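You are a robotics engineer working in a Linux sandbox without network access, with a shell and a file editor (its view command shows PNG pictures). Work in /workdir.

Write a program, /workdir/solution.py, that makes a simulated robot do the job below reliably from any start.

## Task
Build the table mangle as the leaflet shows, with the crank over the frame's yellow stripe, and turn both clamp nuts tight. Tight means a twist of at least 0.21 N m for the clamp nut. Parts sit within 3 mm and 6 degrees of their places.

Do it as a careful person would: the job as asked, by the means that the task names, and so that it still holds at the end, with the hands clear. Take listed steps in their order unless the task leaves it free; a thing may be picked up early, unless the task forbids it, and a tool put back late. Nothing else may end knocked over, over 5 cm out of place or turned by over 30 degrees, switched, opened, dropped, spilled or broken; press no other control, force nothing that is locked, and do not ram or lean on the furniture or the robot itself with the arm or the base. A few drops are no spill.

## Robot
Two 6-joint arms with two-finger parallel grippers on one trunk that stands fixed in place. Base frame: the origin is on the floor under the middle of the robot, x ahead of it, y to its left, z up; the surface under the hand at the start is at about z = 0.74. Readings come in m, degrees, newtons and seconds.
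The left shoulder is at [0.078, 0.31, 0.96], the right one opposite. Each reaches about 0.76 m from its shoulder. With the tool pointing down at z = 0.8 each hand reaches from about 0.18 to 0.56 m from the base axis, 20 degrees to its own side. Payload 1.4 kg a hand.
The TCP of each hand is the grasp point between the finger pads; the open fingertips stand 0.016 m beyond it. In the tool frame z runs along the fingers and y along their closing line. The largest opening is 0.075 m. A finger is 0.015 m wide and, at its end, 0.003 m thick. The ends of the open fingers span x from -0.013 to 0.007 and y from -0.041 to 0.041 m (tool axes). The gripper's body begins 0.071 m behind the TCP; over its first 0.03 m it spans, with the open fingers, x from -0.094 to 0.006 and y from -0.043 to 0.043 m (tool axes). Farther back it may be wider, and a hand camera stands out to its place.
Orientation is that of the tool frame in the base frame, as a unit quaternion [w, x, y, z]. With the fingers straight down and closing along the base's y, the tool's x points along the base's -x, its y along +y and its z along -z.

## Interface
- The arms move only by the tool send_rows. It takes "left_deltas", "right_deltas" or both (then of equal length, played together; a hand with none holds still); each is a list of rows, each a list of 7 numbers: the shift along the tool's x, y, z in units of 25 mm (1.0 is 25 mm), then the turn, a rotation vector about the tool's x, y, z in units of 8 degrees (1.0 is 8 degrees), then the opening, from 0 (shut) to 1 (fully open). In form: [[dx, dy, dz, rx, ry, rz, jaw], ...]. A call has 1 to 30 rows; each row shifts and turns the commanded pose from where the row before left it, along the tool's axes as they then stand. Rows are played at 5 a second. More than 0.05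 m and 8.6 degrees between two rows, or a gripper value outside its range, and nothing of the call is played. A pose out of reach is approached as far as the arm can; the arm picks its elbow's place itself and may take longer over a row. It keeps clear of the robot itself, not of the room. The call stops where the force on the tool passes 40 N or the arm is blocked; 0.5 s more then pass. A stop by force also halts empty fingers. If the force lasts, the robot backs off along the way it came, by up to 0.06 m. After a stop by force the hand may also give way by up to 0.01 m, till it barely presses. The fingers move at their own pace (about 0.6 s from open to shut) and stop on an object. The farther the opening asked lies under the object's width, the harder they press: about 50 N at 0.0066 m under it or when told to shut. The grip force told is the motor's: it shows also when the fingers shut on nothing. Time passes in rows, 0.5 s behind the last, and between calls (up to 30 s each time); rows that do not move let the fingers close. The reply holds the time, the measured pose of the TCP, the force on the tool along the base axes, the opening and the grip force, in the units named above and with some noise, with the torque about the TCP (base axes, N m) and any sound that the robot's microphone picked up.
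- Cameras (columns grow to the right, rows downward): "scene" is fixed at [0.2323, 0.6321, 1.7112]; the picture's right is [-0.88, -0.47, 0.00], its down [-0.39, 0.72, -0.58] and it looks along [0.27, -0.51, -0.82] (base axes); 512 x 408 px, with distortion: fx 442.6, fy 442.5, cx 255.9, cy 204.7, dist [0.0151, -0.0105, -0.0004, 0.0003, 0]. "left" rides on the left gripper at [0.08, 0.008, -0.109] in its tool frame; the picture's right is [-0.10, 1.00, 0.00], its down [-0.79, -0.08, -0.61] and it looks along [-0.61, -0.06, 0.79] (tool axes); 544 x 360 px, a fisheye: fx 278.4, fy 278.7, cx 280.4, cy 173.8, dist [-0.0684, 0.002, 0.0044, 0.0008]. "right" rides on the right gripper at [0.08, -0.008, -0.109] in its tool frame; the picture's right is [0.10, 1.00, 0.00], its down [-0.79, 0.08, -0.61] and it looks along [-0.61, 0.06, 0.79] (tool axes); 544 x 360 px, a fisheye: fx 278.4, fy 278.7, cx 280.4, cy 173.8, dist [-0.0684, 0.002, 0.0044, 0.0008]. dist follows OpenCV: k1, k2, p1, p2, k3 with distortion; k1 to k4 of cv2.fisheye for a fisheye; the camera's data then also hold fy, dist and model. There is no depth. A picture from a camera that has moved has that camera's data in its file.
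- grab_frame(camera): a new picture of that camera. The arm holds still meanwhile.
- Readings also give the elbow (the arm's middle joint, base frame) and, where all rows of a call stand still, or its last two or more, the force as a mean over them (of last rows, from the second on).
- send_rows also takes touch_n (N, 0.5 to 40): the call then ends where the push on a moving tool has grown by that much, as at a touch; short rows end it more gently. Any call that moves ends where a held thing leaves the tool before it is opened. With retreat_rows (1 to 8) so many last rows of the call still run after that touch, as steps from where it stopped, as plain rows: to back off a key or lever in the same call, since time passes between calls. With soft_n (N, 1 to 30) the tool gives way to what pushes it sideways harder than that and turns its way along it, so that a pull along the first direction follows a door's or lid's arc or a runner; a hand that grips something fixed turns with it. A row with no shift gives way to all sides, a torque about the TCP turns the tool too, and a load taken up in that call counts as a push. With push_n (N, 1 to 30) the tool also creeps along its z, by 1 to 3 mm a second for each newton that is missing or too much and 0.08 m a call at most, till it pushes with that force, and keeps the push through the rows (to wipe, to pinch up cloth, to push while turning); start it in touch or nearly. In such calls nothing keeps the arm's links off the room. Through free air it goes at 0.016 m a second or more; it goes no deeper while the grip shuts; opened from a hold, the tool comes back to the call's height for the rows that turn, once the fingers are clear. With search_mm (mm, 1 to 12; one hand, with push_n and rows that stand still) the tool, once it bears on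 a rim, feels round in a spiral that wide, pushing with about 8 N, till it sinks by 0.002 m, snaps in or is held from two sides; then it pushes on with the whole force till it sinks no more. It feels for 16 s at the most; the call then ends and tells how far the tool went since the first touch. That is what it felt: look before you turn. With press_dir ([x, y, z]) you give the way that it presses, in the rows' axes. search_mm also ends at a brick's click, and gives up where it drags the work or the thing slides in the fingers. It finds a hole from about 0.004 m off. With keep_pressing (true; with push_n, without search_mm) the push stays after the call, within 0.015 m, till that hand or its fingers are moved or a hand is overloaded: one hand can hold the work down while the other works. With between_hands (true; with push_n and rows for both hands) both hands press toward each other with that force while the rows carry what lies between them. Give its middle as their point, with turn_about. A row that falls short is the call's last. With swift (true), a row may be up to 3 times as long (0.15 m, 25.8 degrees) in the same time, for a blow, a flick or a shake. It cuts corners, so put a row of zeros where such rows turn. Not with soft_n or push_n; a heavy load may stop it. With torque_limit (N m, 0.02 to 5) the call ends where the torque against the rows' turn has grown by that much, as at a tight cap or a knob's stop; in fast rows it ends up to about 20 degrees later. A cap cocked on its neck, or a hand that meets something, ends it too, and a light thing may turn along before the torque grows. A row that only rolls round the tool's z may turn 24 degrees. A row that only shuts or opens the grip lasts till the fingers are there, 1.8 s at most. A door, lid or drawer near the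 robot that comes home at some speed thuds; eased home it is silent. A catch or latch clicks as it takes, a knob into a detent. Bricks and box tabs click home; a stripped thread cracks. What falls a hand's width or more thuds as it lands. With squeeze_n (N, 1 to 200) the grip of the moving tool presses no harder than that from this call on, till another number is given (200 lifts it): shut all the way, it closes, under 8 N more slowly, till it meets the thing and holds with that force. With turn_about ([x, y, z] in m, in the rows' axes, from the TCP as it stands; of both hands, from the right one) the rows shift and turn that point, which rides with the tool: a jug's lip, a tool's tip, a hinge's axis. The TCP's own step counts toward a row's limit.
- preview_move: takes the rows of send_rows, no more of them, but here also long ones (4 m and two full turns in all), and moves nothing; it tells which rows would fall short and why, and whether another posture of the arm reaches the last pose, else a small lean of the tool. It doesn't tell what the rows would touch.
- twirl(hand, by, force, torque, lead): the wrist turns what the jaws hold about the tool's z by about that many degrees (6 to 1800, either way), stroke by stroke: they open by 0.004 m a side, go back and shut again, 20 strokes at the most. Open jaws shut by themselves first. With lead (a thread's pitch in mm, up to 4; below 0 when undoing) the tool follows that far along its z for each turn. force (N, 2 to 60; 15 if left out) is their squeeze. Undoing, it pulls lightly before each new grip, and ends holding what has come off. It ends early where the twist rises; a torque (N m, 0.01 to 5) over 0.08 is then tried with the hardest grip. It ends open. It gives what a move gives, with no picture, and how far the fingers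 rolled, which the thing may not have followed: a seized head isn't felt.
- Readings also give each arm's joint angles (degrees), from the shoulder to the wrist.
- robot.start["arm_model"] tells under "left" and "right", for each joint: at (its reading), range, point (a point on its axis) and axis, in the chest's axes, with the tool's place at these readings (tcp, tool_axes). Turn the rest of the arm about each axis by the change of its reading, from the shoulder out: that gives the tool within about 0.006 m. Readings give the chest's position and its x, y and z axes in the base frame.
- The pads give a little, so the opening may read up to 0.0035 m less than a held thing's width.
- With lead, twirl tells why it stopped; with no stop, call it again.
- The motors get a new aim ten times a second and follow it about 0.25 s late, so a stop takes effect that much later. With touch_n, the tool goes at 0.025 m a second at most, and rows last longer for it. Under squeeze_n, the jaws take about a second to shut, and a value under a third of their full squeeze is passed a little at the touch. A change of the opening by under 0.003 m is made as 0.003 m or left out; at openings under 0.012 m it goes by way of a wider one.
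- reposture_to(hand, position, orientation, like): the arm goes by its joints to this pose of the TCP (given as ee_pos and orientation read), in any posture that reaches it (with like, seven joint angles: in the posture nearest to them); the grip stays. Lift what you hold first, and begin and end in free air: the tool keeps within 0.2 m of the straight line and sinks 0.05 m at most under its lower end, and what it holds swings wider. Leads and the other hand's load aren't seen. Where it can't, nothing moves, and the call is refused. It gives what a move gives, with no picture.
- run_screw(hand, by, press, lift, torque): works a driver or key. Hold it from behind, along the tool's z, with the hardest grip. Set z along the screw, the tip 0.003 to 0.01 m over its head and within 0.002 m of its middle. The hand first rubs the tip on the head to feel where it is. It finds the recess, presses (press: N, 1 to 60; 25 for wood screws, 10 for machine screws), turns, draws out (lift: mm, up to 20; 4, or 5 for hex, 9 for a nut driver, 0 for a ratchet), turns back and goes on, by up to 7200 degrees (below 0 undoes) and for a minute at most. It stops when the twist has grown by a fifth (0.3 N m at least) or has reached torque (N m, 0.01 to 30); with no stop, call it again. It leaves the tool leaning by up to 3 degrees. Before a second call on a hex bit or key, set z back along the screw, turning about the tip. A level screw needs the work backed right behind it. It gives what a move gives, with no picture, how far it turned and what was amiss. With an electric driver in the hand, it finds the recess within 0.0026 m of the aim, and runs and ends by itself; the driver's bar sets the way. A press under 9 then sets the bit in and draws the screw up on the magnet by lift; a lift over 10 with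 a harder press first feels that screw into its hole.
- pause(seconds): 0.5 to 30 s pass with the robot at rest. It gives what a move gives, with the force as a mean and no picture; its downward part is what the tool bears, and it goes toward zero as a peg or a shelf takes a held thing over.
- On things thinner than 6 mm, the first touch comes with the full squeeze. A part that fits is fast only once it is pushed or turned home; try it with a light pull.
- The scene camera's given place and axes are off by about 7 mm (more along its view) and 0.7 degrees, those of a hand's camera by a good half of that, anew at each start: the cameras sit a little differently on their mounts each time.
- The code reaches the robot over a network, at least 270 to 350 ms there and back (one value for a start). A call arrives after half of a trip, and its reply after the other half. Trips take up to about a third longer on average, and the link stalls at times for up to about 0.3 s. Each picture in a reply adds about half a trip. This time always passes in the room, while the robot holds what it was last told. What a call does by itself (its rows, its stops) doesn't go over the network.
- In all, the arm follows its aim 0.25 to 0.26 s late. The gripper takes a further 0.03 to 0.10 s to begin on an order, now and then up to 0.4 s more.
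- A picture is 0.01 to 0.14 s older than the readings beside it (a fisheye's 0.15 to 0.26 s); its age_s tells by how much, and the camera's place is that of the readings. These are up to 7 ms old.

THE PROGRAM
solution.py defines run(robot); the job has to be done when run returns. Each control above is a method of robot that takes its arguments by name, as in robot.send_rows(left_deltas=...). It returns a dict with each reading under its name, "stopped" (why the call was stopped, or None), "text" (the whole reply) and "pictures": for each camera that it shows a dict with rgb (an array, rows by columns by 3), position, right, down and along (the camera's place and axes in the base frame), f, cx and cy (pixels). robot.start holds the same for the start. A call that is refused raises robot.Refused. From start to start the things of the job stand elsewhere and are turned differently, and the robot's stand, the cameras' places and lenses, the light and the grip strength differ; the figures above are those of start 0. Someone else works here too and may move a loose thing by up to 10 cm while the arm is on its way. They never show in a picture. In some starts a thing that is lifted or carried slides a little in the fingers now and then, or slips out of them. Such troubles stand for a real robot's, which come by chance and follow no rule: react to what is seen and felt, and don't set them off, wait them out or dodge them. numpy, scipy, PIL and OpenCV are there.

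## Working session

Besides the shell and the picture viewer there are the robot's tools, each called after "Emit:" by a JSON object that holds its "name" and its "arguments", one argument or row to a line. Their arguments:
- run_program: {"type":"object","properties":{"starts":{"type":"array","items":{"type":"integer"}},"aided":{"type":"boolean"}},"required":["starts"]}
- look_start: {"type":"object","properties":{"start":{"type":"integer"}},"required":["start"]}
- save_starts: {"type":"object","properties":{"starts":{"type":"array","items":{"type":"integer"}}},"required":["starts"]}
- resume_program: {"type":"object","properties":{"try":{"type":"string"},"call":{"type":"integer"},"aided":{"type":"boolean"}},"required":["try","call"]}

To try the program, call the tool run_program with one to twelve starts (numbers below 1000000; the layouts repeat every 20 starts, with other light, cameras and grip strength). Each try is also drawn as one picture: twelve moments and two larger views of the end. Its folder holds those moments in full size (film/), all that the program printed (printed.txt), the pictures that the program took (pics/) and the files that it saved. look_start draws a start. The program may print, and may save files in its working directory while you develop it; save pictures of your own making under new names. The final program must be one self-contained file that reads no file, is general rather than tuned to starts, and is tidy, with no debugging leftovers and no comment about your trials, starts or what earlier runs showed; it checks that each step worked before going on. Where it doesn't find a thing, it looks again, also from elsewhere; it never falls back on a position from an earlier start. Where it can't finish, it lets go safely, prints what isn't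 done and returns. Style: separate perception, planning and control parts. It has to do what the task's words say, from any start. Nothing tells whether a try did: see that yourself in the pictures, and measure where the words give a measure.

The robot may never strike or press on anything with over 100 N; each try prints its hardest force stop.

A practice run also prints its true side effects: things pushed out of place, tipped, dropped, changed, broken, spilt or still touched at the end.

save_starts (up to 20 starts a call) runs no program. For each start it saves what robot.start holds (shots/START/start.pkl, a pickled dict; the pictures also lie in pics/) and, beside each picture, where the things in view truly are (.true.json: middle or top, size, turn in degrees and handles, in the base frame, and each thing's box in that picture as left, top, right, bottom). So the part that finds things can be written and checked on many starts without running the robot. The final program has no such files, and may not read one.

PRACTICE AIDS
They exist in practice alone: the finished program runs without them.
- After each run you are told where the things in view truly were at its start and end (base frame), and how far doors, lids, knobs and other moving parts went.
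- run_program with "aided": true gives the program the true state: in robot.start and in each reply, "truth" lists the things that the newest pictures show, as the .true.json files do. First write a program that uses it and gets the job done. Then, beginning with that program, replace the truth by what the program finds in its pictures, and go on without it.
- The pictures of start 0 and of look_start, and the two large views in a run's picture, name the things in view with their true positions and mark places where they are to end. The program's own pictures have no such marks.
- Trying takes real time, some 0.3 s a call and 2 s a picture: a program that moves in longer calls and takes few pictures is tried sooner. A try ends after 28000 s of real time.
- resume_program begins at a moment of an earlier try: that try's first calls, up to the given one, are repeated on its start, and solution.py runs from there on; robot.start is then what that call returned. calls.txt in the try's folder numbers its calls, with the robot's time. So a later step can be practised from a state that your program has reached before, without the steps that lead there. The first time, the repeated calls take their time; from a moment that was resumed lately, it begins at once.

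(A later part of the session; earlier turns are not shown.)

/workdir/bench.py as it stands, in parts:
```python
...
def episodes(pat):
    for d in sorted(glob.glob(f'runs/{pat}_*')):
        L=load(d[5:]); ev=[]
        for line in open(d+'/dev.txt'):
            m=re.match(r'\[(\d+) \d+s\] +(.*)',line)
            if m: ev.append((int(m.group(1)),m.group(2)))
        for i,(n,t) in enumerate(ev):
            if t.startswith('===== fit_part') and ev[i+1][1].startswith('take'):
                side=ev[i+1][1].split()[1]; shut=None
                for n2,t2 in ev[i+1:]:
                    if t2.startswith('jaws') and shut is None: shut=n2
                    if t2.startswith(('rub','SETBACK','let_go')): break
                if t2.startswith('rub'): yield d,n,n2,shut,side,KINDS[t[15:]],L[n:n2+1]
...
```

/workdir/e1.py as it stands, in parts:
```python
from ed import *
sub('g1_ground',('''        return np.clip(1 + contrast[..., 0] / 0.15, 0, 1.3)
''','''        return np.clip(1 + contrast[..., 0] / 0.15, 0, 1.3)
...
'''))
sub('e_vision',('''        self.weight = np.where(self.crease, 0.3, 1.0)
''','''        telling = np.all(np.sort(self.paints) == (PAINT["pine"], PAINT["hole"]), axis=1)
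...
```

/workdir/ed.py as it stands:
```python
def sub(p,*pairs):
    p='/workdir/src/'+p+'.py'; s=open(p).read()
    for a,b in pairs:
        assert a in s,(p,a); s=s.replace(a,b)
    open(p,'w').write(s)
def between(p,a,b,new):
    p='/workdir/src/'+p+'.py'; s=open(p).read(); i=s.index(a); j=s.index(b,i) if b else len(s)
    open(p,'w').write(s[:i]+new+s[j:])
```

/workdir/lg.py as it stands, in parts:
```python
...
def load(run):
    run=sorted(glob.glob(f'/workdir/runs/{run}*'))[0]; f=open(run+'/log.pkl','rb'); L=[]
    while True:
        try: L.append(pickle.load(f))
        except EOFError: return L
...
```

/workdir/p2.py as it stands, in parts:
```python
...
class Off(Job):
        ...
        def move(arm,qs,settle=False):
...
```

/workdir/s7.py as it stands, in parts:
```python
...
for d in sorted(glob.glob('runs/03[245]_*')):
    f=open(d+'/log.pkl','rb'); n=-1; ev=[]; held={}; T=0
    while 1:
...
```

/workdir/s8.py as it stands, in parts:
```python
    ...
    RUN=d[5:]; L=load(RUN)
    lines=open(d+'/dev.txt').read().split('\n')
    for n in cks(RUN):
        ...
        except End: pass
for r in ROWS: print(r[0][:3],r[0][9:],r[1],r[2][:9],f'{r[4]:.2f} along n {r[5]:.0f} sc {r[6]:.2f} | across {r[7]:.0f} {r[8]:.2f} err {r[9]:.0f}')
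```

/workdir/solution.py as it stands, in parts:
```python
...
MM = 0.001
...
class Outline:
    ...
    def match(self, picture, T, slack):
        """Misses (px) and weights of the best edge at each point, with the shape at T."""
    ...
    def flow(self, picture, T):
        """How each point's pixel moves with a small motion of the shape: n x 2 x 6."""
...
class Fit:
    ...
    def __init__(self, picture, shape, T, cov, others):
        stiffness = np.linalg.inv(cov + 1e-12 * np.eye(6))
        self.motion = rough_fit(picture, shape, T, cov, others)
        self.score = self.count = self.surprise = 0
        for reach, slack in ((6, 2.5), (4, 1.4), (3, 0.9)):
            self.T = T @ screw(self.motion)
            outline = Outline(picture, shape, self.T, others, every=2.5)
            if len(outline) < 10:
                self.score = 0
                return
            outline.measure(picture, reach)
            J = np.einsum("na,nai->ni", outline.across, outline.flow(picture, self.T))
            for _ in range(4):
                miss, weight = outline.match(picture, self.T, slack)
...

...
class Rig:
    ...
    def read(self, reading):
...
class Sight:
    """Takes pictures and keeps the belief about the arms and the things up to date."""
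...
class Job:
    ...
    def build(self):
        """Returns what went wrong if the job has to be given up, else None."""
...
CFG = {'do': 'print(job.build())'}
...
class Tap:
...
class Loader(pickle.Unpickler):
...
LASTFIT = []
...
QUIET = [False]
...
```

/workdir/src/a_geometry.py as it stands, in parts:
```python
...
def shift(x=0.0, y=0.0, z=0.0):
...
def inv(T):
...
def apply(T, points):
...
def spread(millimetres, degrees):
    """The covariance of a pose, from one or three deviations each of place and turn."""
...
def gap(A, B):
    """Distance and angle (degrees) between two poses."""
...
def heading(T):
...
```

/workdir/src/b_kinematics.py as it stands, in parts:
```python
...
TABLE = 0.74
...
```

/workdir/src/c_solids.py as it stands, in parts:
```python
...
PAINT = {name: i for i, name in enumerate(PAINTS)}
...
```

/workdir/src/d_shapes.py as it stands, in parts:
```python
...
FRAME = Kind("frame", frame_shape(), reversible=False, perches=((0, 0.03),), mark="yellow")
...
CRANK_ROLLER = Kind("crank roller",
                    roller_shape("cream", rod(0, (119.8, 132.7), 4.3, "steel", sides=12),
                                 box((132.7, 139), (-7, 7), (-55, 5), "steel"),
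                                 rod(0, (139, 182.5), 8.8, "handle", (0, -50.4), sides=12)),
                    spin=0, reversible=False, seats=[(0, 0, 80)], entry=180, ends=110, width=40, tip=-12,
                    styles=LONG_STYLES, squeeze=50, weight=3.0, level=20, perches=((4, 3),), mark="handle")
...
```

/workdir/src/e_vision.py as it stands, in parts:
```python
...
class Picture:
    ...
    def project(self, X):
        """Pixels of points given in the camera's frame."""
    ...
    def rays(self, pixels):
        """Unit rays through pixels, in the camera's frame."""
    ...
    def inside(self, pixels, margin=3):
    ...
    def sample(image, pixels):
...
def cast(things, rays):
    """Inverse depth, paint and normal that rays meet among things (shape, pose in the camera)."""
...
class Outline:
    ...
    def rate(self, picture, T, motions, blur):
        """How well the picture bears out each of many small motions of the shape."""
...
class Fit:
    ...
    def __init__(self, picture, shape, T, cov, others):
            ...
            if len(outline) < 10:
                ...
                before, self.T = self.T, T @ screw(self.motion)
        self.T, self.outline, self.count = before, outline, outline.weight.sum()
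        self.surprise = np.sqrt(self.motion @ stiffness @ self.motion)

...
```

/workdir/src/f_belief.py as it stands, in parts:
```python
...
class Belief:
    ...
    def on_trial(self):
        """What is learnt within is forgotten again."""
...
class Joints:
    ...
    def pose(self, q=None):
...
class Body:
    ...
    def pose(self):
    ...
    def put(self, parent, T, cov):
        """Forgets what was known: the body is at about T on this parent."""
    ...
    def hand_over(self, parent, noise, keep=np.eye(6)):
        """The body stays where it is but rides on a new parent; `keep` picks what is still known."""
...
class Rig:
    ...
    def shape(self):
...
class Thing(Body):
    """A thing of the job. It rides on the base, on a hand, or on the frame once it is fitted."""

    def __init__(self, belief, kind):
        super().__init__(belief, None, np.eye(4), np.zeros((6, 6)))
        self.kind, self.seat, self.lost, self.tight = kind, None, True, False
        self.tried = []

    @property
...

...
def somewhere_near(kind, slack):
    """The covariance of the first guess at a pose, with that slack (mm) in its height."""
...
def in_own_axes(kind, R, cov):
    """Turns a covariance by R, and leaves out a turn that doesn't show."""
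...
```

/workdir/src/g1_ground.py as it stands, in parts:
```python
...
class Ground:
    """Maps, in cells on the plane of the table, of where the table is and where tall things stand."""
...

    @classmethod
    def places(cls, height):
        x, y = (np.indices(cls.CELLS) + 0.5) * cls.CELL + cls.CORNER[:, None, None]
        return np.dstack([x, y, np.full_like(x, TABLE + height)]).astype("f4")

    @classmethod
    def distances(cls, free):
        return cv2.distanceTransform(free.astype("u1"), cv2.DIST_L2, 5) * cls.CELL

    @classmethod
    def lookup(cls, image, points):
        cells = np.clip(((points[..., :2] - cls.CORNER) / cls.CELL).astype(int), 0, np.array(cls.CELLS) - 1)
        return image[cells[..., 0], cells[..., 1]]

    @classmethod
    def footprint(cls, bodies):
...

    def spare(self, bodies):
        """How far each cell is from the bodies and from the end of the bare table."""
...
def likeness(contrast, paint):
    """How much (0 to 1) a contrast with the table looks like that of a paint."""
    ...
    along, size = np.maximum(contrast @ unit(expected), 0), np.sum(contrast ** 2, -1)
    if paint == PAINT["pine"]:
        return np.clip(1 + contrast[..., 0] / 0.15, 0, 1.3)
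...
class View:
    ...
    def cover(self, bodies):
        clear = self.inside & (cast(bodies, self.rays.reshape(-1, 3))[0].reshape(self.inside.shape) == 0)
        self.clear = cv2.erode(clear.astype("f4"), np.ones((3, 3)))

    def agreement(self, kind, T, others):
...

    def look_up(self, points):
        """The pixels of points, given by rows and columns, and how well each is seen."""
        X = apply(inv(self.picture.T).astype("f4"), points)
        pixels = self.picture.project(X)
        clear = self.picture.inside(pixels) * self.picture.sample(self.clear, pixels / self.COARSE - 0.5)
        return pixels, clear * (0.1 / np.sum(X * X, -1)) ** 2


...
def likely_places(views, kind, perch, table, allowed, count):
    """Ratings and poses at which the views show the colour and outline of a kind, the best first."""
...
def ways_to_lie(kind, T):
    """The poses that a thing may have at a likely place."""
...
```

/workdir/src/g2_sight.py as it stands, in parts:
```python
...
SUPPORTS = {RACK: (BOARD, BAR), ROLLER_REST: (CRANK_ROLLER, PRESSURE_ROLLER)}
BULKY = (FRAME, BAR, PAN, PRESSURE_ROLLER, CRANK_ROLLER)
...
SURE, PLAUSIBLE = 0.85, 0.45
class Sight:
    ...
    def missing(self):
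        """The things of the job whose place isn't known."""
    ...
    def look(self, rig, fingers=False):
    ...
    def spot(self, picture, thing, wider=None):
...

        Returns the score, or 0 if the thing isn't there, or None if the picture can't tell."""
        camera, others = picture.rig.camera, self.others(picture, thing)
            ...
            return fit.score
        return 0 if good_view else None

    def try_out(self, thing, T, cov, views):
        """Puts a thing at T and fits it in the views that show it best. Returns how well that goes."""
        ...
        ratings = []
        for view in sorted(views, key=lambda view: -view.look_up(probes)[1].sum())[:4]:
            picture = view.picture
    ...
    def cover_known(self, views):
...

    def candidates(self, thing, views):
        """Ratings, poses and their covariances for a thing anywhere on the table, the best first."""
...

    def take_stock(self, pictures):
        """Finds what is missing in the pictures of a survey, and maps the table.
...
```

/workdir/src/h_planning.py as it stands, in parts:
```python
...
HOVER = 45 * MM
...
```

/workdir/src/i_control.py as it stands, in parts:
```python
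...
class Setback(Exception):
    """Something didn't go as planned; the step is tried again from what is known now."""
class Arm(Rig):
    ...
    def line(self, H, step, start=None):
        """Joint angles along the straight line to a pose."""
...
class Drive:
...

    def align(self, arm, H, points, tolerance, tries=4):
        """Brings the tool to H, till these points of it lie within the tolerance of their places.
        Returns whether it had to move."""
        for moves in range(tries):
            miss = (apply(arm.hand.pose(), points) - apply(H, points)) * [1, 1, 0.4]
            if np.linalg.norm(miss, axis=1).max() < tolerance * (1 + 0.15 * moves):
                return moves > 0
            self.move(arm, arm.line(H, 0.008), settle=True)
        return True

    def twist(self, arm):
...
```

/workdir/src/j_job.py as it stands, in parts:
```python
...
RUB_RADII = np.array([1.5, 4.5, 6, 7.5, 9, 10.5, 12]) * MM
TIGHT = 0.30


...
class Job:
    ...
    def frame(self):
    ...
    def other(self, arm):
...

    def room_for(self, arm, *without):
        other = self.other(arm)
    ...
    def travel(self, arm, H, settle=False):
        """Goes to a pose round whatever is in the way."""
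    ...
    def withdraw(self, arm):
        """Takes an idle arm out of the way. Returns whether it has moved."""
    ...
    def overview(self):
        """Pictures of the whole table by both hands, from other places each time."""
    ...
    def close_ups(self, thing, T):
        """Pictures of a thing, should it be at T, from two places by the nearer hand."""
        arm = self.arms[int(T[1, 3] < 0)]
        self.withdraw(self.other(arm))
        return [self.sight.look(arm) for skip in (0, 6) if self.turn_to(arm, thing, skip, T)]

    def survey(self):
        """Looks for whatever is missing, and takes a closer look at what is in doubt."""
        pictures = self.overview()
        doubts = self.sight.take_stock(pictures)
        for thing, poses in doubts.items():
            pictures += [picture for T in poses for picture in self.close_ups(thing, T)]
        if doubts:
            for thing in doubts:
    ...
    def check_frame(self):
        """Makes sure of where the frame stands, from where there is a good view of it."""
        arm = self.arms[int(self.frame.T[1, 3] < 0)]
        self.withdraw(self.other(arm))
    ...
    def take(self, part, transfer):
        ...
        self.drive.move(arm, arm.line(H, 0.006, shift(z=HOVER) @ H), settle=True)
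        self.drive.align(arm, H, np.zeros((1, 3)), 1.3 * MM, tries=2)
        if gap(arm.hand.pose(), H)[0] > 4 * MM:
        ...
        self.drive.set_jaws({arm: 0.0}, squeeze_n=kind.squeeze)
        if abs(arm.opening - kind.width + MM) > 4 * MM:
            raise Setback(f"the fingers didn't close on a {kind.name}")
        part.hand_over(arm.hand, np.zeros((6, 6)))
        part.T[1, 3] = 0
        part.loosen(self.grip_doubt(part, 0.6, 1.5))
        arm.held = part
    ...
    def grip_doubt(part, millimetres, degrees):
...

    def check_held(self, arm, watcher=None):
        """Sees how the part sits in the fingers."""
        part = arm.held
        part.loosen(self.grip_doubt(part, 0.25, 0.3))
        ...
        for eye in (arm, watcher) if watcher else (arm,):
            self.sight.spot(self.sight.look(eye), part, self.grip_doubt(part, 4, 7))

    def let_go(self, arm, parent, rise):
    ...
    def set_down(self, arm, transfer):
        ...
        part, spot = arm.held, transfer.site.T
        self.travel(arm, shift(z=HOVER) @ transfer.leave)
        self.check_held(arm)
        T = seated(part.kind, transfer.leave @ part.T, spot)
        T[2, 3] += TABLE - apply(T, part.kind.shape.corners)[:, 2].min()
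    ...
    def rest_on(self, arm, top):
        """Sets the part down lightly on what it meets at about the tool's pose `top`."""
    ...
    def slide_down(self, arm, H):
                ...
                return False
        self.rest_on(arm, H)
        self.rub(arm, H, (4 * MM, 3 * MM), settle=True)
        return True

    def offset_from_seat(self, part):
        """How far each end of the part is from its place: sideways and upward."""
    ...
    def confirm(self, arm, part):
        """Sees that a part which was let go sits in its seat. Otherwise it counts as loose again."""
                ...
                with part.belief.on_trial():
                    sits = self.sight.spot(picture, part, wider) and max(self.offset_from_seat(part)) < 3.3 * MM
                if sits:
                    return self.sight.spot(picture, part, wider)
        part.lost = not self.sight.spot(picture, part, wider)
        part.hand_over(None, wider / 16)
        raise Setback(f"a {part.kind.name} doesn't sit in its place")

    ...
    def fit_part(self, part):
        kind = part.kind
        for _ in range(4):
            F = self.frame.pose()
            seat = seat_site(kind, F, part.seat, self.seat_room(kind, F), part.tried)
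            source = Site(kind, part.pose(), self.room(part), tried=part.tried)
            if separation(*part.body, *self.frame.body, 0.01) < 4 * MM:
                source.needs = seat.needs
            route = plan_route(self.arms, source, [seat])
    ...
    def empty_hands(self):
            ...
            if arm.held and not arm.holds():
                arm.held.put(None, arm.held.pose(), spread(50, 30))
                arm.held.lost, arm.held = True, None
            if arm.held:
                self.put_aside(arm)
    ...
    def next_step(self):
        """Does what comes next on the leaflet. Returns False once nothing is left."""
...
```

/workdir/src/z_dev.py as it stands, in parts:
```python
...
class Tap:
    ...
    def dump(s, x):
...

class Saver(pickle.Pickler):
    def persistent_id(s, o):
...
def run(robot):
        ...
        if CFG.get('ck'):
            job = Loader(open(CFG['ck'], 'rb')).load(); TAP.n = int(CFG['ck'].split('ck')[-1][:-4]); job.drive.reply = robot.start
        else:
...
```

```bash
cd /workdir && cat /tmp/a.txt /tmp/b.txt | sort -k4,5 -s | sed 's/along n//; s/ sc / /; s/| across/|/; s/ roll//' | cut -c3-70 | paste - - | head -50
```

```text
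  studs in tool [  48.1   28.5 -120.1] [-141.7   30.5   -8.7]  in li	  studs in tool [  48.1   28.5 -120.1] [-141.7   30.5   -8.7]  in li
  studs in tool [  48.9   28.3 -121.2] [-140.1   29.4   -8.6]  in li	  studs in tool [  48.9   28.3 -121.2] [-140.1   29.4   -8.6]  in li
  studs in tool [  58.7   34.  -111.4] [-131.4   32.6   -0.6]  in li	  studs in tool [  58.7   34.  -111.4] [-131.4   32.6   -0.6]  in li
  studs in tool [ -19.2   66.4 -166.4] [ -61.4   70.3 -154.6]  in li	  studs in tool [ -19.2   66.3 -168.4] [ -61.5   70.3 -156.7]  in li
  studs in tool [ -19.2   66.4 -166.4] [ -61.4   70.3 -154.6]  in li	  studs in tool [ -19.2   66.3 -168.4] [ -61.5   70.3 -156.7]  in li
  studs in tool [ -38.4   70.2 -165.2] [ -80.2   62.8 -153.8]  in li	  studs in tool [ -38.4   70.2 -165.2] [ -80.2   62.8 -153.8]  in li
  studs in tool [ -39.1   69.3 -164.9] [ -80.8   61.6 -153.2]  in li	  studs in tool [ -39.1   69.3 -164.9] [ -80.8   61.6 -153.2]  in li
4_start15 94 q [-36.2  29.2 120.6  18.1  -8.  -36.9] tcp [335.8 102.	4_start15 94 q [-36.2  29.2 120.6  18.1  -8.  -36.9] tcp [335.8 102.
4_start15 95 q [-36.4  29.2 120.5  18.4  -7.8 -37.1] tcp [334.7 102.	4_start15 95 q [-36.4  29.2 120.5  18.4  -7.8 -37.1] tcp [334.7 102.
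5_start15 58 q [-36.5  29.4 119.4  21.5 -10.1 -51.9] tcp [336.4 100.	5_start15 58 q [-36.5  29.4 119.4  21.5 -10.1 -51.9] tcp [336.4 100.
5_start15 60 q [-36.6  29.7 119.2  21.8 -10.4 -52.1] tcp [334.9 100.	5_start15 60 q [-36.6  29.7 119.2  21.8 -10.4 -52.1] tcp [334.9 100.
5_start21 410 q [33.  50.6 61.3 47.  25.1 53.4] tcp [488.6  23.8 854	5_start21 410 q [33.  50.6 61.3 47.  25.1 53.4] tcp [488.6  23.8 854
5_start21 411 q [33.2 50.3 61.8 46.2 25.2 53.4] tcp [488.6  25.7 854	5_start21 411 q [33.2 50.3 61.8 46.2 25.2 53.4] tcp [488.6  25.7 854
5_start21 418 q [33.2 53.6 52.9 54.1 26.1 53.9] tcp [489.9  28.9 866	5_start21 418 q [33.2 53.6 52.9 54.1 26.1 53.9] tcp [489.9  28.9 866
4 15 330 crank rol 0.67  28 0.47 | 87 0.59 err -1	4 2 180 crank rol 0.64  9 0.40 | 92 0.58 err -1
5 15 174 crank rol 0.71  25 0.49 | 87 0.62 err -1	5 19 156 crank rol 0.73  26 0.53 | 84 0.65 err -1
5 23 170 crank rol 0.72  26 0.53 | 96 0.67 err -1	5 29 105 crank rol 0.64  26 0.41 | 86 0.57 err -1
4 13 162 crank rol 0.73  26 0.57 | 89 0.68 err -1	4 17 164 crank rol 0.70  17 0.49 | 86 0.62 err -1
4 7 150 crank rol 0.70  24 0.55 | 84 0.64 err -1	5 21 193 crank rol 0.75  22 0.55 | 98 0.70 err -1
5 31 137 crank rol 0.73  28 0.58 | 92 0.70 err -1	4 11 114 drip pan 0.40  103 0.50 | 352 0.36 err 3
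4 15 307 drip pan 0.63  8 0.65 | 326 0.63 err 1	4 2 144 drip pan 0.66  4 0.82 | 189 0.64 err 2
5 15 148 drip pan 0.62  8 0.59 | 325 0.62 err 1	5 19 132 drip pan 0.66  59 0.65 | 351 0.66 err 2
5 23 130 drip pan 0.43  4 0.75 | 191 0.38 err 8	5 23 132 drip pan 0.57  2 0.74 | 96 0.52 err 11
5 29 82 drip pan 0.59  28 0.58 | 349 0.59 err 1	4 13 125 drip pan 0.64  4 0.80 | 184 0.61 err 4
4 17 123 drip pan 0.71  4 0.76 | 184 0.70 err 2	4 7 125 drip pan 0.39  103 0.56 | 346 0.32 err 1
5 18 124 drip pan 0.57  4 0.73 | 189 0.54 err 1	5 18 276 drip pan 0.38  1 0.09 | 175 0.39 err 310
5 18 283 drip pan 0.37  0 0.02 | 68 0.36 err 309	5 21 153 drip pan 0.72  2 0.84 | 96 0.68 err 2
5 28 79 drip pan 0.00  8 0.00 | 322 0.01 err 66	5 28 84 drip pan 0.43  9 0.01 | 323 0.46 err 59
5 28 119 drip pan 0.48  26 0.01 | 348 0.56 err 46	5 28 141 drip pan 0.53  34 0.01 | 366 0.61 err 44
5 28 171 drip pan 0.41  47 0.02 | 356 0.48 err 33	5 28 173 drip pan 0.37  84 0.01 | 370 0.48 err 33
5 28 202 drip pan 0.54  22 0.76 | 351 0.51 err 12	5 31 112 drip pan 0.36  41 0.54 | 355 0.32 err 4
4 15 515 feed boar 0.71  13 0.66 | 165 0.72 err 2	4 15 538 feed boar 0.73  8 0.69 | 144 0.74 err 3
4 2 344 feed boar 0.76  11 0.67 | 166 0.78 err 3	4 2 346 feed boar 0.74  8 0.64 | 144 0.77 err 3
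4 2 415 feed boar 0.74  11 0.67 | 167 0.76 err 2	5 15 346 feed boar 0.85  12 0.82 | 167 0.85 err 7
5 15 369 feed boar 0.63  7 0.63 | 151 0.63 err 1	5 23 307 feed boar 0.80  14 0.89 | 160 0.77 err 4
5 23 328 feed boar 0.43  8 0.36 | 152 0.45 err 179	5 23 334 feed boar 0.42  9 0.36 | 138 0.44 err 178
5 23 340 feed boar 0.45  9 0.38 | 140 0.47 err 179	5 23 346 feed boar 0.45  7 0.47 | 146 0.44 err 177
5 23 352 feed boar 0.39  3 0.19 | 121 0.48 err 186	5 23 354 feed boar 0.44  6 0.36 | 149 0.45 err 193
5 23 360 feed boar 0.40  7 0.38 | 148 0.39 err 185	5 29 308 feed boar 0.70  12 0.84 | 168 0.65 err 2
5 29 329 feed boar 0.64  12 0.61 | 168 0.65 err 2	4 13 307 feed boar 0.82  12 0.86 | 166 0.80 err 4
4 13 334 feed boar 0.82  7 0.82 | 150 0.82 err 4	4 13 401 feed boar 0.64  7 0.61 | 150 0.65 err 5
4 17 310 feed boar 0.80  12 0.71 | 167 0.83 err 4	4 17 332 feed boar 0.78  12 0.76 | 167 0.79 err 5
4 7 320 feed boar 0.72  12 0.84 | 167 0.69 err 2	4 7 342 feed boar 0.86  12 0.86 | 164 0.86 err 3
5 21 335 feed boar 0.69  12 0.69 | 168 0.69 err 1	5 21 356 feed boar 0.70  10 0.47 | 138 0.79 err 1
5 21 428 feed boar 0.61  9 0.59 | 143 0.62 err 1	5 31 293 feed boar 0.82  11 0.78 | 166 0.83 err 1
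5 31 315 feed boar 0.83  12 0.84 | 170 0.83 err 1	5 23 195 pressure  0.64  10 0.30 | 138 0.67 err 4
5 29 154 pressure  0.70  7 0.73 | 172 0.69 err 2	4 15 355 pressure  0.71  6 0.76 | 176 0.70 err 2
5 15 217 pressure  0.74  10 0.62 | 186 0.75 err 2	4 2 232 pressure  0.76  3 0.63 | 128 0.77 err 4
4 17 203 pressure  0.76  7 0.71 | 171 0.77 err 1	5 19 200 pressure  0.78  6 0.69 | 174 0.79 err 1
4 13 187 pressure  0.79  6 0.73 | 176 0.80 err 3	4 7 189 pressure  0.79  6 0.74 | 175 0.80 err 3
```

```bash
cd /workdir && ls runs/035_start31 | grep -v '^o[0-9]\|^ck' ; cat mk.py; ls -la solution.py; grep -c off_trunk solution.py; grep -c "telling" solution.py
```

```text
calls.txt
dev.txt
film
film.png
log.pkl
pics
printed.txt
solution.py
import glob,sys
def mk(**cfg):
    src='\n'.join(open(f).read().rstrip('\n')+'\n\n' for f in sorted(glob.glob('/workdir/src/[a-w]*_*.py'))).rstrip('\n')+'\n'
    if cfg: src+='\nCFG = '+repr(cfg)+'\n'+open('/workdir/src/z_dev.py').read()
    compile(src,'solution.py','exec'); open('/workdir/solution.py','w').write(src)
if __name__=='__main__': mk(**eval('dict('+' '.join(sys.argv[1:])+')'))
-rw-r--r-- 1 agent agent 130899 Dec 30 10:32 solution.py
0
1
```

```bash
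cd /workdir && cat > s9.py <<'E'
import sys,os,glob,pickle
run=sys.argv[1]; d='/workdir/runs/'+run
os.makedirs('/tmp/'+run,exist_ok=True); os.chdir('/tmp/'+run)
exec(open(d+'/solution.py').read()); CFG['log']=0
f=open(d+'/log.pkl','rb'); L=[]
while 1:
    try: L.append(pickle.load(f))
    except EOFError: break
class End(Exception): pass
class Fake:
    Refused=KeyError
    def __init__(s,i): s.i,s.start=i,L[i][2]
    def __getattr__(s,name):
        def call(**kw):
            s.i+=1
            if s.i>=len(L) or L[s.i][0]!=name: raise End
            return L[s.i][2]
        return call
orig_spot=Sight.spot
def spot(self,picture,thing,wider=None):
    r=orig_spot(self,picture,thing,wider)
    if r and not QUIET[0]:
        f=[f for f in LASTFIT if f.score==r][0]
        o=f.outline; J=np.einsum("na,nai->ni",o.across,o.flow(picture,f.T)); w=o.match(picture,f.T,.9)[1]; s=o.weight*(J[:,0]*MM/o.scale)**2
        cap=(2.5*w@s+.5*r)/(s.sum()+.5)
        print('ROW',run[9:],TAP.n,thing.kind.name.replace(' ','_'),'held' if thing.parent and thing.parent is not self.frame else 'seat' if thing.parent else 'free',f'{r:.2f} {s.sum():.1f} {w@s/max(s.sum(),1e-9):.2f} {cap:.2f}')
    return r
Sight.spot=spot
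n=int([l for l in open(d+'/dev.txt') if '===== fit_part' in l][0].split()[0][1:])
TAP=Tap(Fake(n)); TAP.n=n; job=Loader(open(f'{d}/ck{n}.pkl','rb')).load(); job.frame_placed=True
try: job.build()
except End: print('END',TAP.n,len(L))
E
(for r in 31 15; do python s9.py 035_start$r; done > /tmp/a.txt 2>&1 &); for r in 21 29; do python s9.py 035_start$r; done > /tmp/b.txt 2>&1; sleep 10; cat /tmp/a.txt /tmp/b.txt | grep -c ROW; cat /tmp/a.txt /tmp/b.txt | grep END; cat /tmp/a.txt /tmp/b.txt | awk '$1=="ROW" && $9<$6*1.25' | head -40
```

```text
4
```

```bash
cd /workdir && tail -5 /tmp/b.txt | cut -c1-200; pgrep -af s9
```

```text
  File "<string>", line 2032, in take
  File "/workdir/s9.py", line 26, in spot
    print('ROW',run[9:],TAP.n,thing.kind.name.replace(' ','_'),'held' if thing.parent and thing.parent is not self.frame else 'seat' if thing.parent else 'free',f'{r:.2f} {s.sum():.1f} {w@s/max(s.sum(
                ~~~^^^^
TypeError: 'function' object is not subscriptable
```

```bash
cd /workdir && sed -i "s/^run=sys.argv\[1\]; d='\/workdir\/runs\/'+run/RUN=sys.argv[1]; d='\/workdir\/runs\/'+RUN/; s/'\/tmp\/'+run/'\/tmp\/'+RUN/g; s/run\[9:\]/RUN[9:]/" s9.py && (for r in 31 15; do python s9.py 035_start$r; done > /tmp/a.txt 2>&1 &); for r in 21 29; do python s9.py 035_start$r; done > /tmp/b.txt 2>&1; sleep 10; cat /tmp/a.txt /tmp/b.txt | grep -c ROW; cat /tmp/a.txt /tmp/b.txt | grep END; cat /tmp/a.txt /tmp/b.txt | awk '$1=="ROW" && $9<$6*1.25' | head -40
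```

```text
776
ROW 31 121 drip_pan held 0.60 36.6 0.24 0.60
ROW 31 141 crank_roller held 0.63 1.7 0.07 0.29
ROW 31 155 crank_roller held 0.81 0.1 0.89 0.95
ROW 31 191 frame free 0.76 1.7 0.31 0.78
ROW 31 312 feed_board seat 0.55 4.7 0.22 0.55
ROW 31 312 feed_board seat 0.55 4.7 0.22 0.55
ROW 31 315 feed_board free 0.60 6.0 0.16 0.41
ROW 31 348 top_bar held 0.69 0.9 0.35 0.81
ROW 31 350 top_bar held 0.70 0.9 0.38 0.87
ROW 31 356 top_bar held 0.69 1.0 0.27 0.69
ROW 15 178 crank_roller held 0.63 0.0 0.34 0.63
ROW 15 181 crank_roller held 0.46 0.0 0.55 0.48
ROW 15 193 crank_roller held 0.67 0.0 0.80 0.67
ROW 15 198 crank_roller held 0.48 0.0 0.44 0.48
ROW 15 201 crank_roller held 0.53 0.0 0.50 0.53
ROW 15 203 crank_roller held 0.48 0.0 0.34 0.48
ROW 15 210 crank_roller held 0.84 0.0 0.81 0.84
ROW 15 223 pressure_roller held 0.78 0.0 0.81 0.78
ROW 15 227 pressure_roller held 0.70 0.0 0.84 0.70
ROW 15 229 pressure_roller held 0.69 0.0 0.28 0.69
ROW 15 234 pressure_roller held 0.59 0.0 0.68 0.59
ROW 15 237 pressure_roller held 0.63 0.0 0.37 0.63
ROW 15 244 pressure_roller held 0.64 0.0 0.58 0.64
ROW 15 362 frame free 0.32 12.7 0.15 0.37
ROW 15 463 top_bar held 0.71 0.8 0.31 0.76
ROW 15 465 top_bar held 0.71 0.8 0.31 0.74
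ROW 15 472 top_bar held 0.69 0.8 0.35 0.81
ROW 21 228 pressure_roller held 0.65 25.6 0.31 0.77
ROW 21 362 feed_board held 0.70 1.6 0.23 0.60
ROW 21 379 feed_board held 0.68 1.8 0.32 0.77
ROW 21 391 feed_board held 0.69 1.8 0.35 0.84
ROW 21 408 feed_board held 0.47 1.7 0.23 0.55
ROW 21 409 feed_board held 0.76 0.0 0.75 0.76
ROW 21 412 feed_board held 0.49 1.7 0.21 0.52
ROW 21 448 feed_board held 0.67 2.0 0.26 0.66
ROW 21 460 top_bar held 0.73 1.1 0.36 0.84
ROW 21 464 top_bar held 0.70 1.1 0.22 0.60
ROW 21 466 top_bar held 0.71 1.1 0.24 0.64
ROW 21 471 top_bar held 0.69 1.1 0.30 0.72
ROW 29 109 crank_roller held 0.75 0.0 0.02 0.73
```

```bash
cd /workdir && python s6.py | cut -c1-150 | head -40
```

```text
[(('=====', 'True'), 55), (('insert', 'False'), 2), (('insert', 'True'), 454), (('lay_in', 'False'), 4), (('lay_in', 'True'), 12), (('let_go', 'False'
034_start15 106 let_go l clamp nut sc 0.10 n 139 su 2.1 / sc 0.13 n 141 su 3.3 err [ 39.8 -359. 733.6]
034_start15 391 take l bearing block sc 0.03 n 103 su 0.5 / sc 0.07 n 95 su 4.3 err [-31.4 -54.1 -0.5]
034_start15 393 look_around l bearing block sc 0.03 n 95 su 0.5 / sc 0.07 n 93 su 3.6 err [-31.4 -54.1 -0.5]
034_start15 395 look_around l bearing block sc 0.01 n 90 su 0.4 / sc 0.08 n 98 su 3.7 err [-31.4 -54.1 -0.5]
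034_start15 633 take r clamp nut sc 0.02 n 132 su 1.3 / sc 0.04 n 131 su 1.6 err [ 19.1 -355.6 -181.3]
034_start15 635 look_around r clamp nut sc 0.01 n 125 su 0.0 / sc 0.01 n 123 su 1.2 err [ 19.1 -355.6 -181.3]
034_start15 637 look_around r clamp nut sc 0.00 n 113 su 0.2 / sc 0.01 n 113 su 0.3 err [ 19.1 -355.6 -181.3]
034_start17 138 take l drip pan sc 0.34 n 384 su 3.6 / sc 0.37 n 387 su 1.7 err [-0.8 -0.5 0.3]
034_start2/ 273 insert r bearing block sc 0.24 n 46 su 0.4 / sc 0.25 n 35 su 3.2 err [1.5 1.4 0.5]
034_start7/ 40 set_down l bearing block sc 0.23 n 95 su 0.4 / sc 0.21 n 90 su 1.2 err [ 4.1 -0.6 0.2]
035_start21 413 insert l feed board sc 0.32 n 59 su 3.8 / sc 0.00 n 0 su 0.0 err [ 1. 0.3 -1.7]
035_start23 139 set_down l drip pan sc 0.23 n 209 su 3.1 / sc 0.34 n 387 su 1.8 err [ 2. -2.4 -2.4]
035_start29 251 take l rubber spring sc 0.01 n 75 su 0.2 / sc 0.12 n 60 su 5.0 err [57.2 61.5 0.6]
035_start29 253 look_around l rubber spring sc 0.01 n 64 su 0.1 / sc 0.12 n 57 su 4.0 err [57.2 61.5 0.6]
035_start29 255 look_around l rubber spring sc 0.01 n 47 su 0.1 / sc 0.08 n 46 su 2.7 err [57.2 61.5 0.6]
```

```bash
cd /workdir && python - <<'E'
import glob,re,numpy as np
M=[]
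for f in sorted(glob.glob('runs/03[45]_*/dev.txt')):
    prev=''; ctx=''
    for l in open(f):
        if ' lay_in' in l or ' insert' in l or ' take ' in l: ctx=l.split()[2]
        if '  align' in l:
            v=np.array([float(x) for x in re.findall(r'-?\d+\.\d*',l.split('miss')[1])]).reshape(-1,3)
            M.append((round(np.linalg.norm(v*[1,1,.4],axis=1).max(),1),ctx,f[5:16],l.split()[0]))
        if '  rest' in l and ctx=='lay_in': print(f[5:16],l.strip())
print(len(M),sorted(M)[::-1][:14])
E
```

```text
034_start11 [126 360s]   rest [0.1 0.3 1.3] [0.8 0.3 2.1]
034_start13 [150 426s]   rest [-0.3  0.2  1. ] [0.8 0.2 1.4]
034_start15 [318 868s]   rest [-2.8  1.5 -2.4] [-2.9  1.5 -1.8]
034_start17 [152 420s]   rest [-0.  -0.3  0.3] [-0.5 -0.3  0.1]
034_start2/ [168 487s]   rest [ 0.9 -0.2  2.3] [ 0.5 -0.2  1. ]
034_start7/ [137 388s]   rest [-0.1  0.2 -0.1] [0.2 0.2 0.2]
035_start15 [161 498s]   rest [ 0.8 -0.3  2.1] [-1.3 -0.4  1.1]
035_start19 [144 432s]   rest [-0.9 -0.   2.4] [-2.  -0.   1.2]
035_start21 [180 518s]   rest [-1.2  0.1 -0.4] [-1.3  0.1 -0.5]
035_start23 [158 453s]   rest [-0.1 -0.9  2.8] [ 0.7 -0.9  2.2]
035_start28 [97 293s]   rest [ 15.3 -10.1  18.2] [ 13.1 -10.1  24.4]
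035_start28 [154 480s]   rest [11.4 -9.1 19.7] [11.  -9.1 23.9]
035_start28 [185 582s]   rest [ 12.9 -14.2  13.8] [ 11.7 -14.   24. ]
035_start29 [93 291s]   rest [-1.4  0.2 -0.5] [-1.5  0.2 -0.5]
035_start31 [123 351s]   rest [0.8 0.1 1.9] [1.3 0.1 2.1]
260 [(np.float64(26.1), 'lay_in', '035_start28', '[130'), (np.float64(15.7), 'lay_in', '035_start28', '[184'), (np.float64(11.9), 'lay_in', '035_start28', '[153'), (np.float64(10.8), 'lay_in', '035_start28', '[96'), (np.float64(4.8), 'take', '035_start15', '[60'), (np.float64(3.9), 'insert', '035_start15', '[200'), (np.float64(3.4), 'take', '035_start21', '[222'), (np.float64(3.4), 'take', '034_start15', '[95'), (np.float64(2.7), 'insert', '035_start15', '[416'), (np.float64(2.6), 'take', '035_start15', '[220'), (np.float64(2.6), 'insert', '035_start19', '[181'), (np.float64(2.5), 'insert', '035_start21', '[385'), (np.float64(2.5), 'insert', '035_start15', '[399'), (np.float64(2.4), 'insert', '035_start15', '[382')]
```

```bash
cd /workdir && python - <<'E'
from ed import *
# lengthwise check
sub('e_vision',
('''        self.T, self.outline, self.count = before, outline, outline.weight.sum()
''','''        # Long edges fit wherever a part lies along them, so its ends have to be borne out as well.
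        lengthwise = outline.weight * (J[:, 0] * MM / outline.scale) ** 2
        self.score = min(self.score, (2.5 * weight @ lengthwise + 1.5 * self.score) / (lengthwise.sum() + 1.5))
        self.T, self.outline, self.count = before, outline, outline.weight.sum()
'''))
sub('i_control',
('''        for moves in range(tries):
            miss = (apply(arm.hand.pose(), points) - apply(H, points)) * [1, 1, 0.4]
            if np.linalg.norm(miss, axis=1).max() < tolerance * (1 + 0.15 * moves):
                return moves > 0
            self.move(arm, arm.line(H, 0.008), settle=True)
        return True
''','''        def miss():
            return np.linalg.norm((apply(arm.hand.pose(), points) - apply(H, points)) * [1, 1, 0.4], axis=1).max()

        for moves in range(2):
            if miss() < tolerance * (1 + 0.15 * moves):
                return moves > 0
            self.move(arm, arm.line(H, 0.008), settle=True)
        if miss() > 7 * MM:
            raise Setback(f"something holds the {arm.side} hand up")
        return True
'''),
('def align(self, arm, H, points, tolerance, tries=4):','def align(self, arm, H, points, tolerance):'))
s=open('src/j_job.py').read().replace(', tries=2)',')'); open('src/j_job.py','w').write(s)
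sub('j_job',
('''        self.rest_on(arm, H)
        stops = [''','''        self.rest_on(arm, H)
        if arm.hand.pose()[2, 3] - H[2, 3] > 7.5 * MM:
            raise Setback("the drip pan rests on something")
        stops = ['''),
('''        if abs(arm.opening - kind.width + MM) > 4 * MM:
            raise''','''        if arm.opening < kind.width / 2:
            part.lost = True
            part.not_at.append(part.pose())
        if abs(arm.opening - kind.width + MM) > 4 * MM:
            raise'''),
('''    def check_held(self, arm, watcher=None):
        """Sees how the part sits in the fingers."""
''','''    def check_held(self, arm, watcher=None, strict=True):
        """Sees how the part sits in the fingers."""
'''),
('''            self.sight.spot(self.sight.look(eye), part, self.grip_doubt(part, 4, 7))
''','''            score = self.sight.spot(self.sight.look(eye), part, self.grip_doubt(part, 4, 7))
            if score == 0 and strict and eye is arm:
                raise Setback(f"a {part.kind.name} has shifted in the fingers")
'''),
('''        self.travel(arm, shift(z=HOVER) @ transfer.leave)
        self.check_held(arm)
''','''        self.travel(arm, shift(z=HOVER) @ transfer.leave)
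        self.check_held(arm, strict=False)
'''),
('''                arm.held.put(None, arm.held.pose(), spread(50, 30))
                arm.held.lost, arm.held = True, None
''','''                part, arm.held = arm.held, None
                part.lost, part.fell_from = True, part.pose()
                part.put(None, part.fell_from, spread(50, 30))
'''),
('''        pictures = self.overview()
        doubts''','''        pictures = self.overview()
        for part in self.sight.missing():
            if part.fell_from is not None:
                pictures += self.close_ups(part, shift(z=TABLE + 0.03 - part.fell_from[2, 3]) @ part.fell_from)
        doubts'''),
('''        part.hand_over(arm.hand, np.zeros((6, 6)))
        part.T[1, 3] = 0
''','''        part.hand_over(arm.hand, np.zeros((6, 6)))
        part.T[1, 3], part.fell_from = 0, None
'''),
('''        kind = part.kind
        for _ in range(4):
            F = self.frame.pose()
''','''        kind = part.kind
        if max(self.offset_from_seat(part)) < SEATED:
            part.hand_over(self.frame, np.zeros((6, 6)))
            return self.confirm(self.nearer_arm(part.pose()), part)
        for _ in range(4):
            F = self.frame.pose()
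'''),
('max(self.offset_from_seat(part)) < 3.3 * MM','max(self.offset_from_seat(part)) < SEATED'),
('TIGHT = 0.30\n','SEATED, TIGHT = 3.3 * MM, 0.30\n'),
('''        arm = self.arms[int(T[1, 3] < 0)]
        self.withdraw(self.other(arm))
''','''        arm = self.nearer_arm(T)
        self.withdraw(self.other(arm))
'''),
('arm = self.arms[int(self.frame.T[1, 3] < 0)]','arm = self.nearer_arm(self.frame.T)'),
('''    def room_for(self''','''    def nearer_arm(self, T):
        return self.arms[int(T[1, 3] < 0)]

    def room_for(self'''),
('''        part.lost = not self.sight.spot(picture, part, wider)
        part.hand_over(None, wider / 16)
''','''        part.lost, part.fell_from = not self.sight.spot(picture, part, wider), part.pose()
        part.hand_over(None, wider / 16)
'''))
sub('f_belief',('''        self.tried = []
''','''        self.tried, self.not_at, self.fell_from = [], [], None
'''),
('''    """A thing of the job. It rides on the base, on a hand, or on the frame once it is fitted."""
''','''    """A thing of the job. It rides on the base, on a hand, or on the frame once it is fitted.

    tried: the arms and holds used on it; not_at: poses at which the fingers closed on nothing."""
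'''))
between('g1_ground','''    @classmethod
    def footprint''','''    def spare(''','''    @classmethod
    def relief(cls, bodies):
        """How high the bodies reach over each cell, or 0."""
        heights = np.zeros(cls.CELLS, "f4")
        solids = [apply(T, solid.points) for shape, T in bodies for solid in shape.solids]
        for points in sorted(solids, key=lambda points: points[:, 2].max()):
            cells = (points[:, :2] - cls.CORNER) / cls.CELL
            cv2.fillConvexPoly(heights, cv2.convexHull(cells[:, ::-1].astype("i4")), points[:, 2].max())
        return heights

    @classmethod
    def footprint(cls, bodies):
        return cls.relief(bodies) > 0

''')
sub('g1_ground',
('    if paint == PAINT["pine"]:','    if paint in (PAINT["pine"], PAINT["table"]):'),
('''        clear = self.inside & (cast(bodies, self.rays.reshape(-1, 3))[0].reshape(self.inside.shape) == 0)
        self.clear = cv2.erode(clear.astype("f4"), np.ones((3, 3)))
''','''        nearness, self.paints = (a.reshape(self.inside.shape) for a in cast(bodies, self.rays.reshape(-1, 3))[:2])
        self.nearness = nearness.astype("f4")
        self.clear = cv2.erode((self.inside & (nearness == 0)).astype("f4"), np.ones((3, 3)))

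    def novelty(self, paint):
        """How much more each coarse pixel looks like the paint than like what is known to be there."""
        contrast = cv2.resize(self.contrast, self.inside.shape[::-1], interpolation=cv2.INTER_AREA)
        known = sum(likeness(contrast, other) * (self.paints == other) for other in np.unique(self.paints))
        return (likeness(contrast, paint) - known).astype("f4")
'''),
('''    def look_up(self, points):
        """The pixels of points, given by rows and columns, and how well each is seen."""
        X = apply(inv(self.picture.T).astype("f4"), points)
        pixels = self.picture.project(X)
        clear = self.picture.inside(pixels) * self.picture.sample(self.clear, pixels / self.COARSE - 0.5)
        return pixels, clear * (0.1 / np.sum(X * X, -1)) ** 2
''','''    def sample(self, coarse, pixels):
        return self.picture.sample(coarse, pixels / self.COARSE - 0.5)

    def look_up(self, points, by_depth=False):
        """The pixels of points, given by rows and columns, and how well each is seen.

        What is covered spoils the points before it too, unless this goes by depth."""
        X = apply(inv(self.picture.T).astype("f4"), points)
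        pixels, distance = self.picture.project(X), np.linalg.norm(X, axis=-1)
        clear = self.sample(self.nearness, pixels) * (distance - 5 * MM) < 1 if by_depth else self.sample(self.clear, pixels)
        return pixels, self.picture.inside(pixels) * clear * 0.01 / distance ** 4
'''))
open('src/g1_ground.py','a').write('''

def fallen_poses(views, kind, T, known, count):
    """Ratings and poses for a part that fell from T and lies, level or not, on whatever was below."""
    relief, random = np.maximum(Ground.relief(known), TABLE), np.random.default_rng(0)
    probes, novelties = kind.shape.probes, [view.novelty(kind.paint) for view in views]
    spots = 0.85 * probes[::len(probes) // 60 + 1] + 0.15 * kind.shape.middle
    best = np.array([[*T[:2, 3], heading(T), 0, 0]])
    for width in np.outer([1, 0.5, 0.3, 0.2, 0.12, 0.08], [0.04, 0.04, 25, 10, 70 if kind is CRANK_ROLLER else 18]):
        tries = best[random.integers(len(best), size=2000)] + random.normal(size=(2000, 5)) * width
        poses = np.tile(np.eye(4), (len(tries), 1, 1))
        poses[:, :3, :3], poses[:, :2, 3] = Rotation.from_euler("ZYX", tries[:, 2:], True).as_matrix(), tries[:, :2]
        points = probes @ poses[:, :3, :3].transpose(0, 2, 1) + poses[:, None, :3, 3]
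        poses[:, 2, 3] = (Ground.lookup(relief, points) - points[..., 2]).max(1)
        points, total, weights = spots @ poses[:, :3, :3].transpose(0, 2, 1) + poses[:, None, :3, 3], 0, 0
        for view, novelty in zip(views, novelties):
            pixels, weight = view.look_up(points, by_depth=True)
            total, weights = total + np.sum(weight * view.sample(novelty, pixels), 1), weights + weight.sum(1)
        rating = total / (weights + 0.2 * np.median(weights)) - np.sum((tries[:, 3:] / [150, 400]) ** 2, 1)
        order = np.argsort(-rating)
        best = tries[order[:60]]
    found = []
    for k in order[:300]:
        if len(found) < count and all(np.any(np.greater(gap(poses[k], other), (0.008, 8))) for _, other in found):
            found.append((rating[k], poses[k]))
    return found
''')
sub('g2_sight',
('''        Returns the score, or 0 if the thing isn't there, or None if the picture can't tell."""''','''        Returns the score, or 0 if the thing isn't there, or None if the picture can't tell."""'''),
('        return 0 if good_view else None\n','        return 0 if good_view and (fit.score < 0.18 or thing is self.frame) else None\n'),
('-view.look_up(probes)[1].sum()','-view.look_up(probes, by_depth=True)[1].sum()'))
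between('g2_sight','    def candidates','    def take_stock','''    def rate(self, thing, views, rating, T, cov):
        """A better rating of a likely pose, the pose as fitted, and the covariance to start from again."""
        with self.belief.on_trial():
            rating = 0.3 * rating + self.try_out(thing, T, cov, views)
            rating -= 0.25 * sum(gap(thing.T, other)[0] < 0.03 for other in thing.not_at)
            return rating, pose(thing.T[:3, :3], (*thing.T[:2, 3], T[2, 3])), cov

    def candidates(self, thing, views):
        """Ratings, poses and their covariances for a thing anywhere on the table, the best first."""
        kind, ground, trials = thing.kind, self.ground, []
        allowed = Ground.distances(ground.table if kind in BULKY else ground.bare) > 0.02
        if kind in SUPPORTS:
            borne = [other.body for other in self.things if other.kind in SUPPORTS[kind] and not other.lost]
            allowed &= Ground.distances(~Ground.footprint(borne)) < 0.06
        for rank, (perch, slack) in enumerate(kind.perches):
            places = likely_places(views, kind, perch * MM, ground.table, allowed, 2 if kind is FRAME else 4)
            trials += [self.rate(thing, views, rating - rank / 3, T, somewhere_near(kind, slack))
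                       for rating, place in places if rating > 0.6 * places[0][0] for T in ways_to_lie(kind, place)]
            if max((trial[0] for trial in trials), default=0) > SURE:
                break
        if thing.fell_from is not None:
            known = [other.body for other in self.things if not other.lost]
            trials += [self.rate(thing, views, rating, T, in_own_axes(kind, np.eye(3), spread(4, np.array([7, 3, 3]))))
                       for rating, T in fallen_poses(views, kind, thing.fell_from, known, 8)]
        return sorted(trials, key=lambda trial: -trial[0])

    def find(self, thing, views):
        """Searches the whole table for a thing. Returns the poses that call for a closer look."""
        self.cover_known(views)
        trials = self.candidates(thing, views)
        if not trials:
            return []
        rating, T, cov = trials[0]
        if rating > PLAUSIBLE:
            thing.lost = not self.try_out(thing, T, cov, views)
        rivals = [other for rated, other, _ in trials if rated > rating - 0.2 and gap(T, other)[0] > 0.06]
        return [] if rating < PLAUSIBLE / 2 or rating > SURE and not thing.lost else [T, *rivals[:1]]

''')
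sub('z_dev',('''            job = Loader(open(CFG['ck'], 'rb')).load();''','''            job = Loader(open(CFG['ck'], 'rb')).load();'''),
('class Saver(','Thing.fell_from = None; Thing.not_at = []\nclass Saver('))
E
cat k1.py sv.py; grep -n "SETBACK\|=====\|survey\|stock\|STOPPED" runs/035_start18/dev.txt | sed -n 8,24p | cut -c1-200
```

```text
exec(open('o1.py').read().split("if __name__")[0])
import time
say=lambda *a:None; CFG["list"]=os.environ.get("LIST")
for name in sys.argv[1:]:
    QUIET[0]=True; job,pics,L=survey(name); t0=time.time(); s=job.sight
    s.take_stock(pics)
    print(name,'|'.join(s.report),f'{time.time()-t0:.0f}s',flush=True)
    g=s.ground; im=np.dstack([g.table*120,(g.tall_distance==0)*255,Ground.footprint([t.body for t in s.things if not t.lost])*255]).astype('u1')[::-1,::-1]
    cv2.imwrite(f'v/g_{name}.png',im)
"""extract the first survey of runs into small files"""
from lg import *
import os,sys
os.makedirs('sv',exist_ok=True)
for d in sorted(glob.glob(f'runs/{sys.argv[1]}_*')):
    f=open(d+'/log.pkl','rb'); L=[]
    import re
    n=int(re.search(r'\[(\d+) \d+s\] (=====|SETBACK|end, cpu)',open(d+'/dev.txt').read()).group(1))
    for i in range(n+1): L.append(pickle.load(f))
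    pickle.dump(L,open('sv/'+d[5:]+'.pkl','wb')); print(d,n,end='; ')
41:[71 203s] ===== carry rubber spring left (45, 0, 0) cost 1.7
53:[86 246s] ===== carry bearing block left (30, 0, 0) cost 1.7
63:[100 282s] ===== pull
72:[121 342s] ===== fit_part drip pan
73:[121 342s] ===== carry drip pan left (30, 0, 0) cost 2.3
88:[144 412s] STOPPED stopped in row 28 (left hand): the held thing left the tool; the commanded pose is now the measured one
90:[144 412s] SETBACK the left arm was stopped: stopped in row 28 (left hand): the held thing left the tool; the commanded pose is now the measured one
92:[146 416s] survey
97:[163 454s] stock drip 0.49/0.49?? 306,-15,89° BAD
105:[169 472s] stock drip 0.00/0.33? LOST
107:[169 472s] SETBACK not found: drip pan
108:[169 472s] survey
113:[190 519s] stock drip 0.00/0.32?? LOST
121:[196 537s] stock drip 0.00/0.36?? LOST
123:[196 537s] SETBACK not found: drip pan
124:[196 537s] survey
131:[217 587s] stock drip 0.00/0.37?? LOST
```

```bash
cd /workdir && cat > mkck.py <<'E'
"""mkck.py run ck: replays with the run's own code up to the first Setback and saves a checkpoint there"""
import sys,os
RUN=sys.argv[1]; src=open('/workdir/s9.py').read()
exec(src[:src.index('orig_spot=')])
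n=int(sys.argv[2]); TAP=Tap(Fake(n)); TAP.n=n; job=Loader(open(f'{d}/ck{n}.pkl','rb')).load()
if any('===== fit_part' in l and int(l.split()[0][1:])<=n for l in open(d+'/dev.txt')): job.frame_placed=True
try:
    while job.next_step(): pass
except Setback as e:
    job.drive.reply={k:v for k,v in job.drive.reply.items() if k!='pictures'}
    Saver(open(f'{d}/ck{TAP.n}.pkl','wb')).dump(job); print('saved',TAP.n)
E
python mkck.py 035_start18 121; python mk.py "ck='/workdir/runs/035_start18/ck144.pkl', do='[quiet(job) for _ in range(2)]'"; cat >> src/z_dev.py <<'E'

def quiet(job):
    try: return job.next_step()
    except Setback: return True
E
python mk.py "ck='/workdir/runs/035_start18/ck144.pkl', do='[quiet(job) for _ in range(2)]'"; sed -n 143,147p runs/035_start18/calls.txt | cut -c1-100
```

```text
[144 412s] STOPPED stopped in row 28 (left hand): the held thing left the tool; the commanded pose is now the
[144 412s] SETBACK the left arm was stopped: stopped in row 28 (left hand): the held thing left the tool; the
saved 144
143 406.4 s send_rows
144 412.5 s send_rows
145 414.4 s send_rows
146 416.0 s send_rows
147 421.8 s send_rows
```

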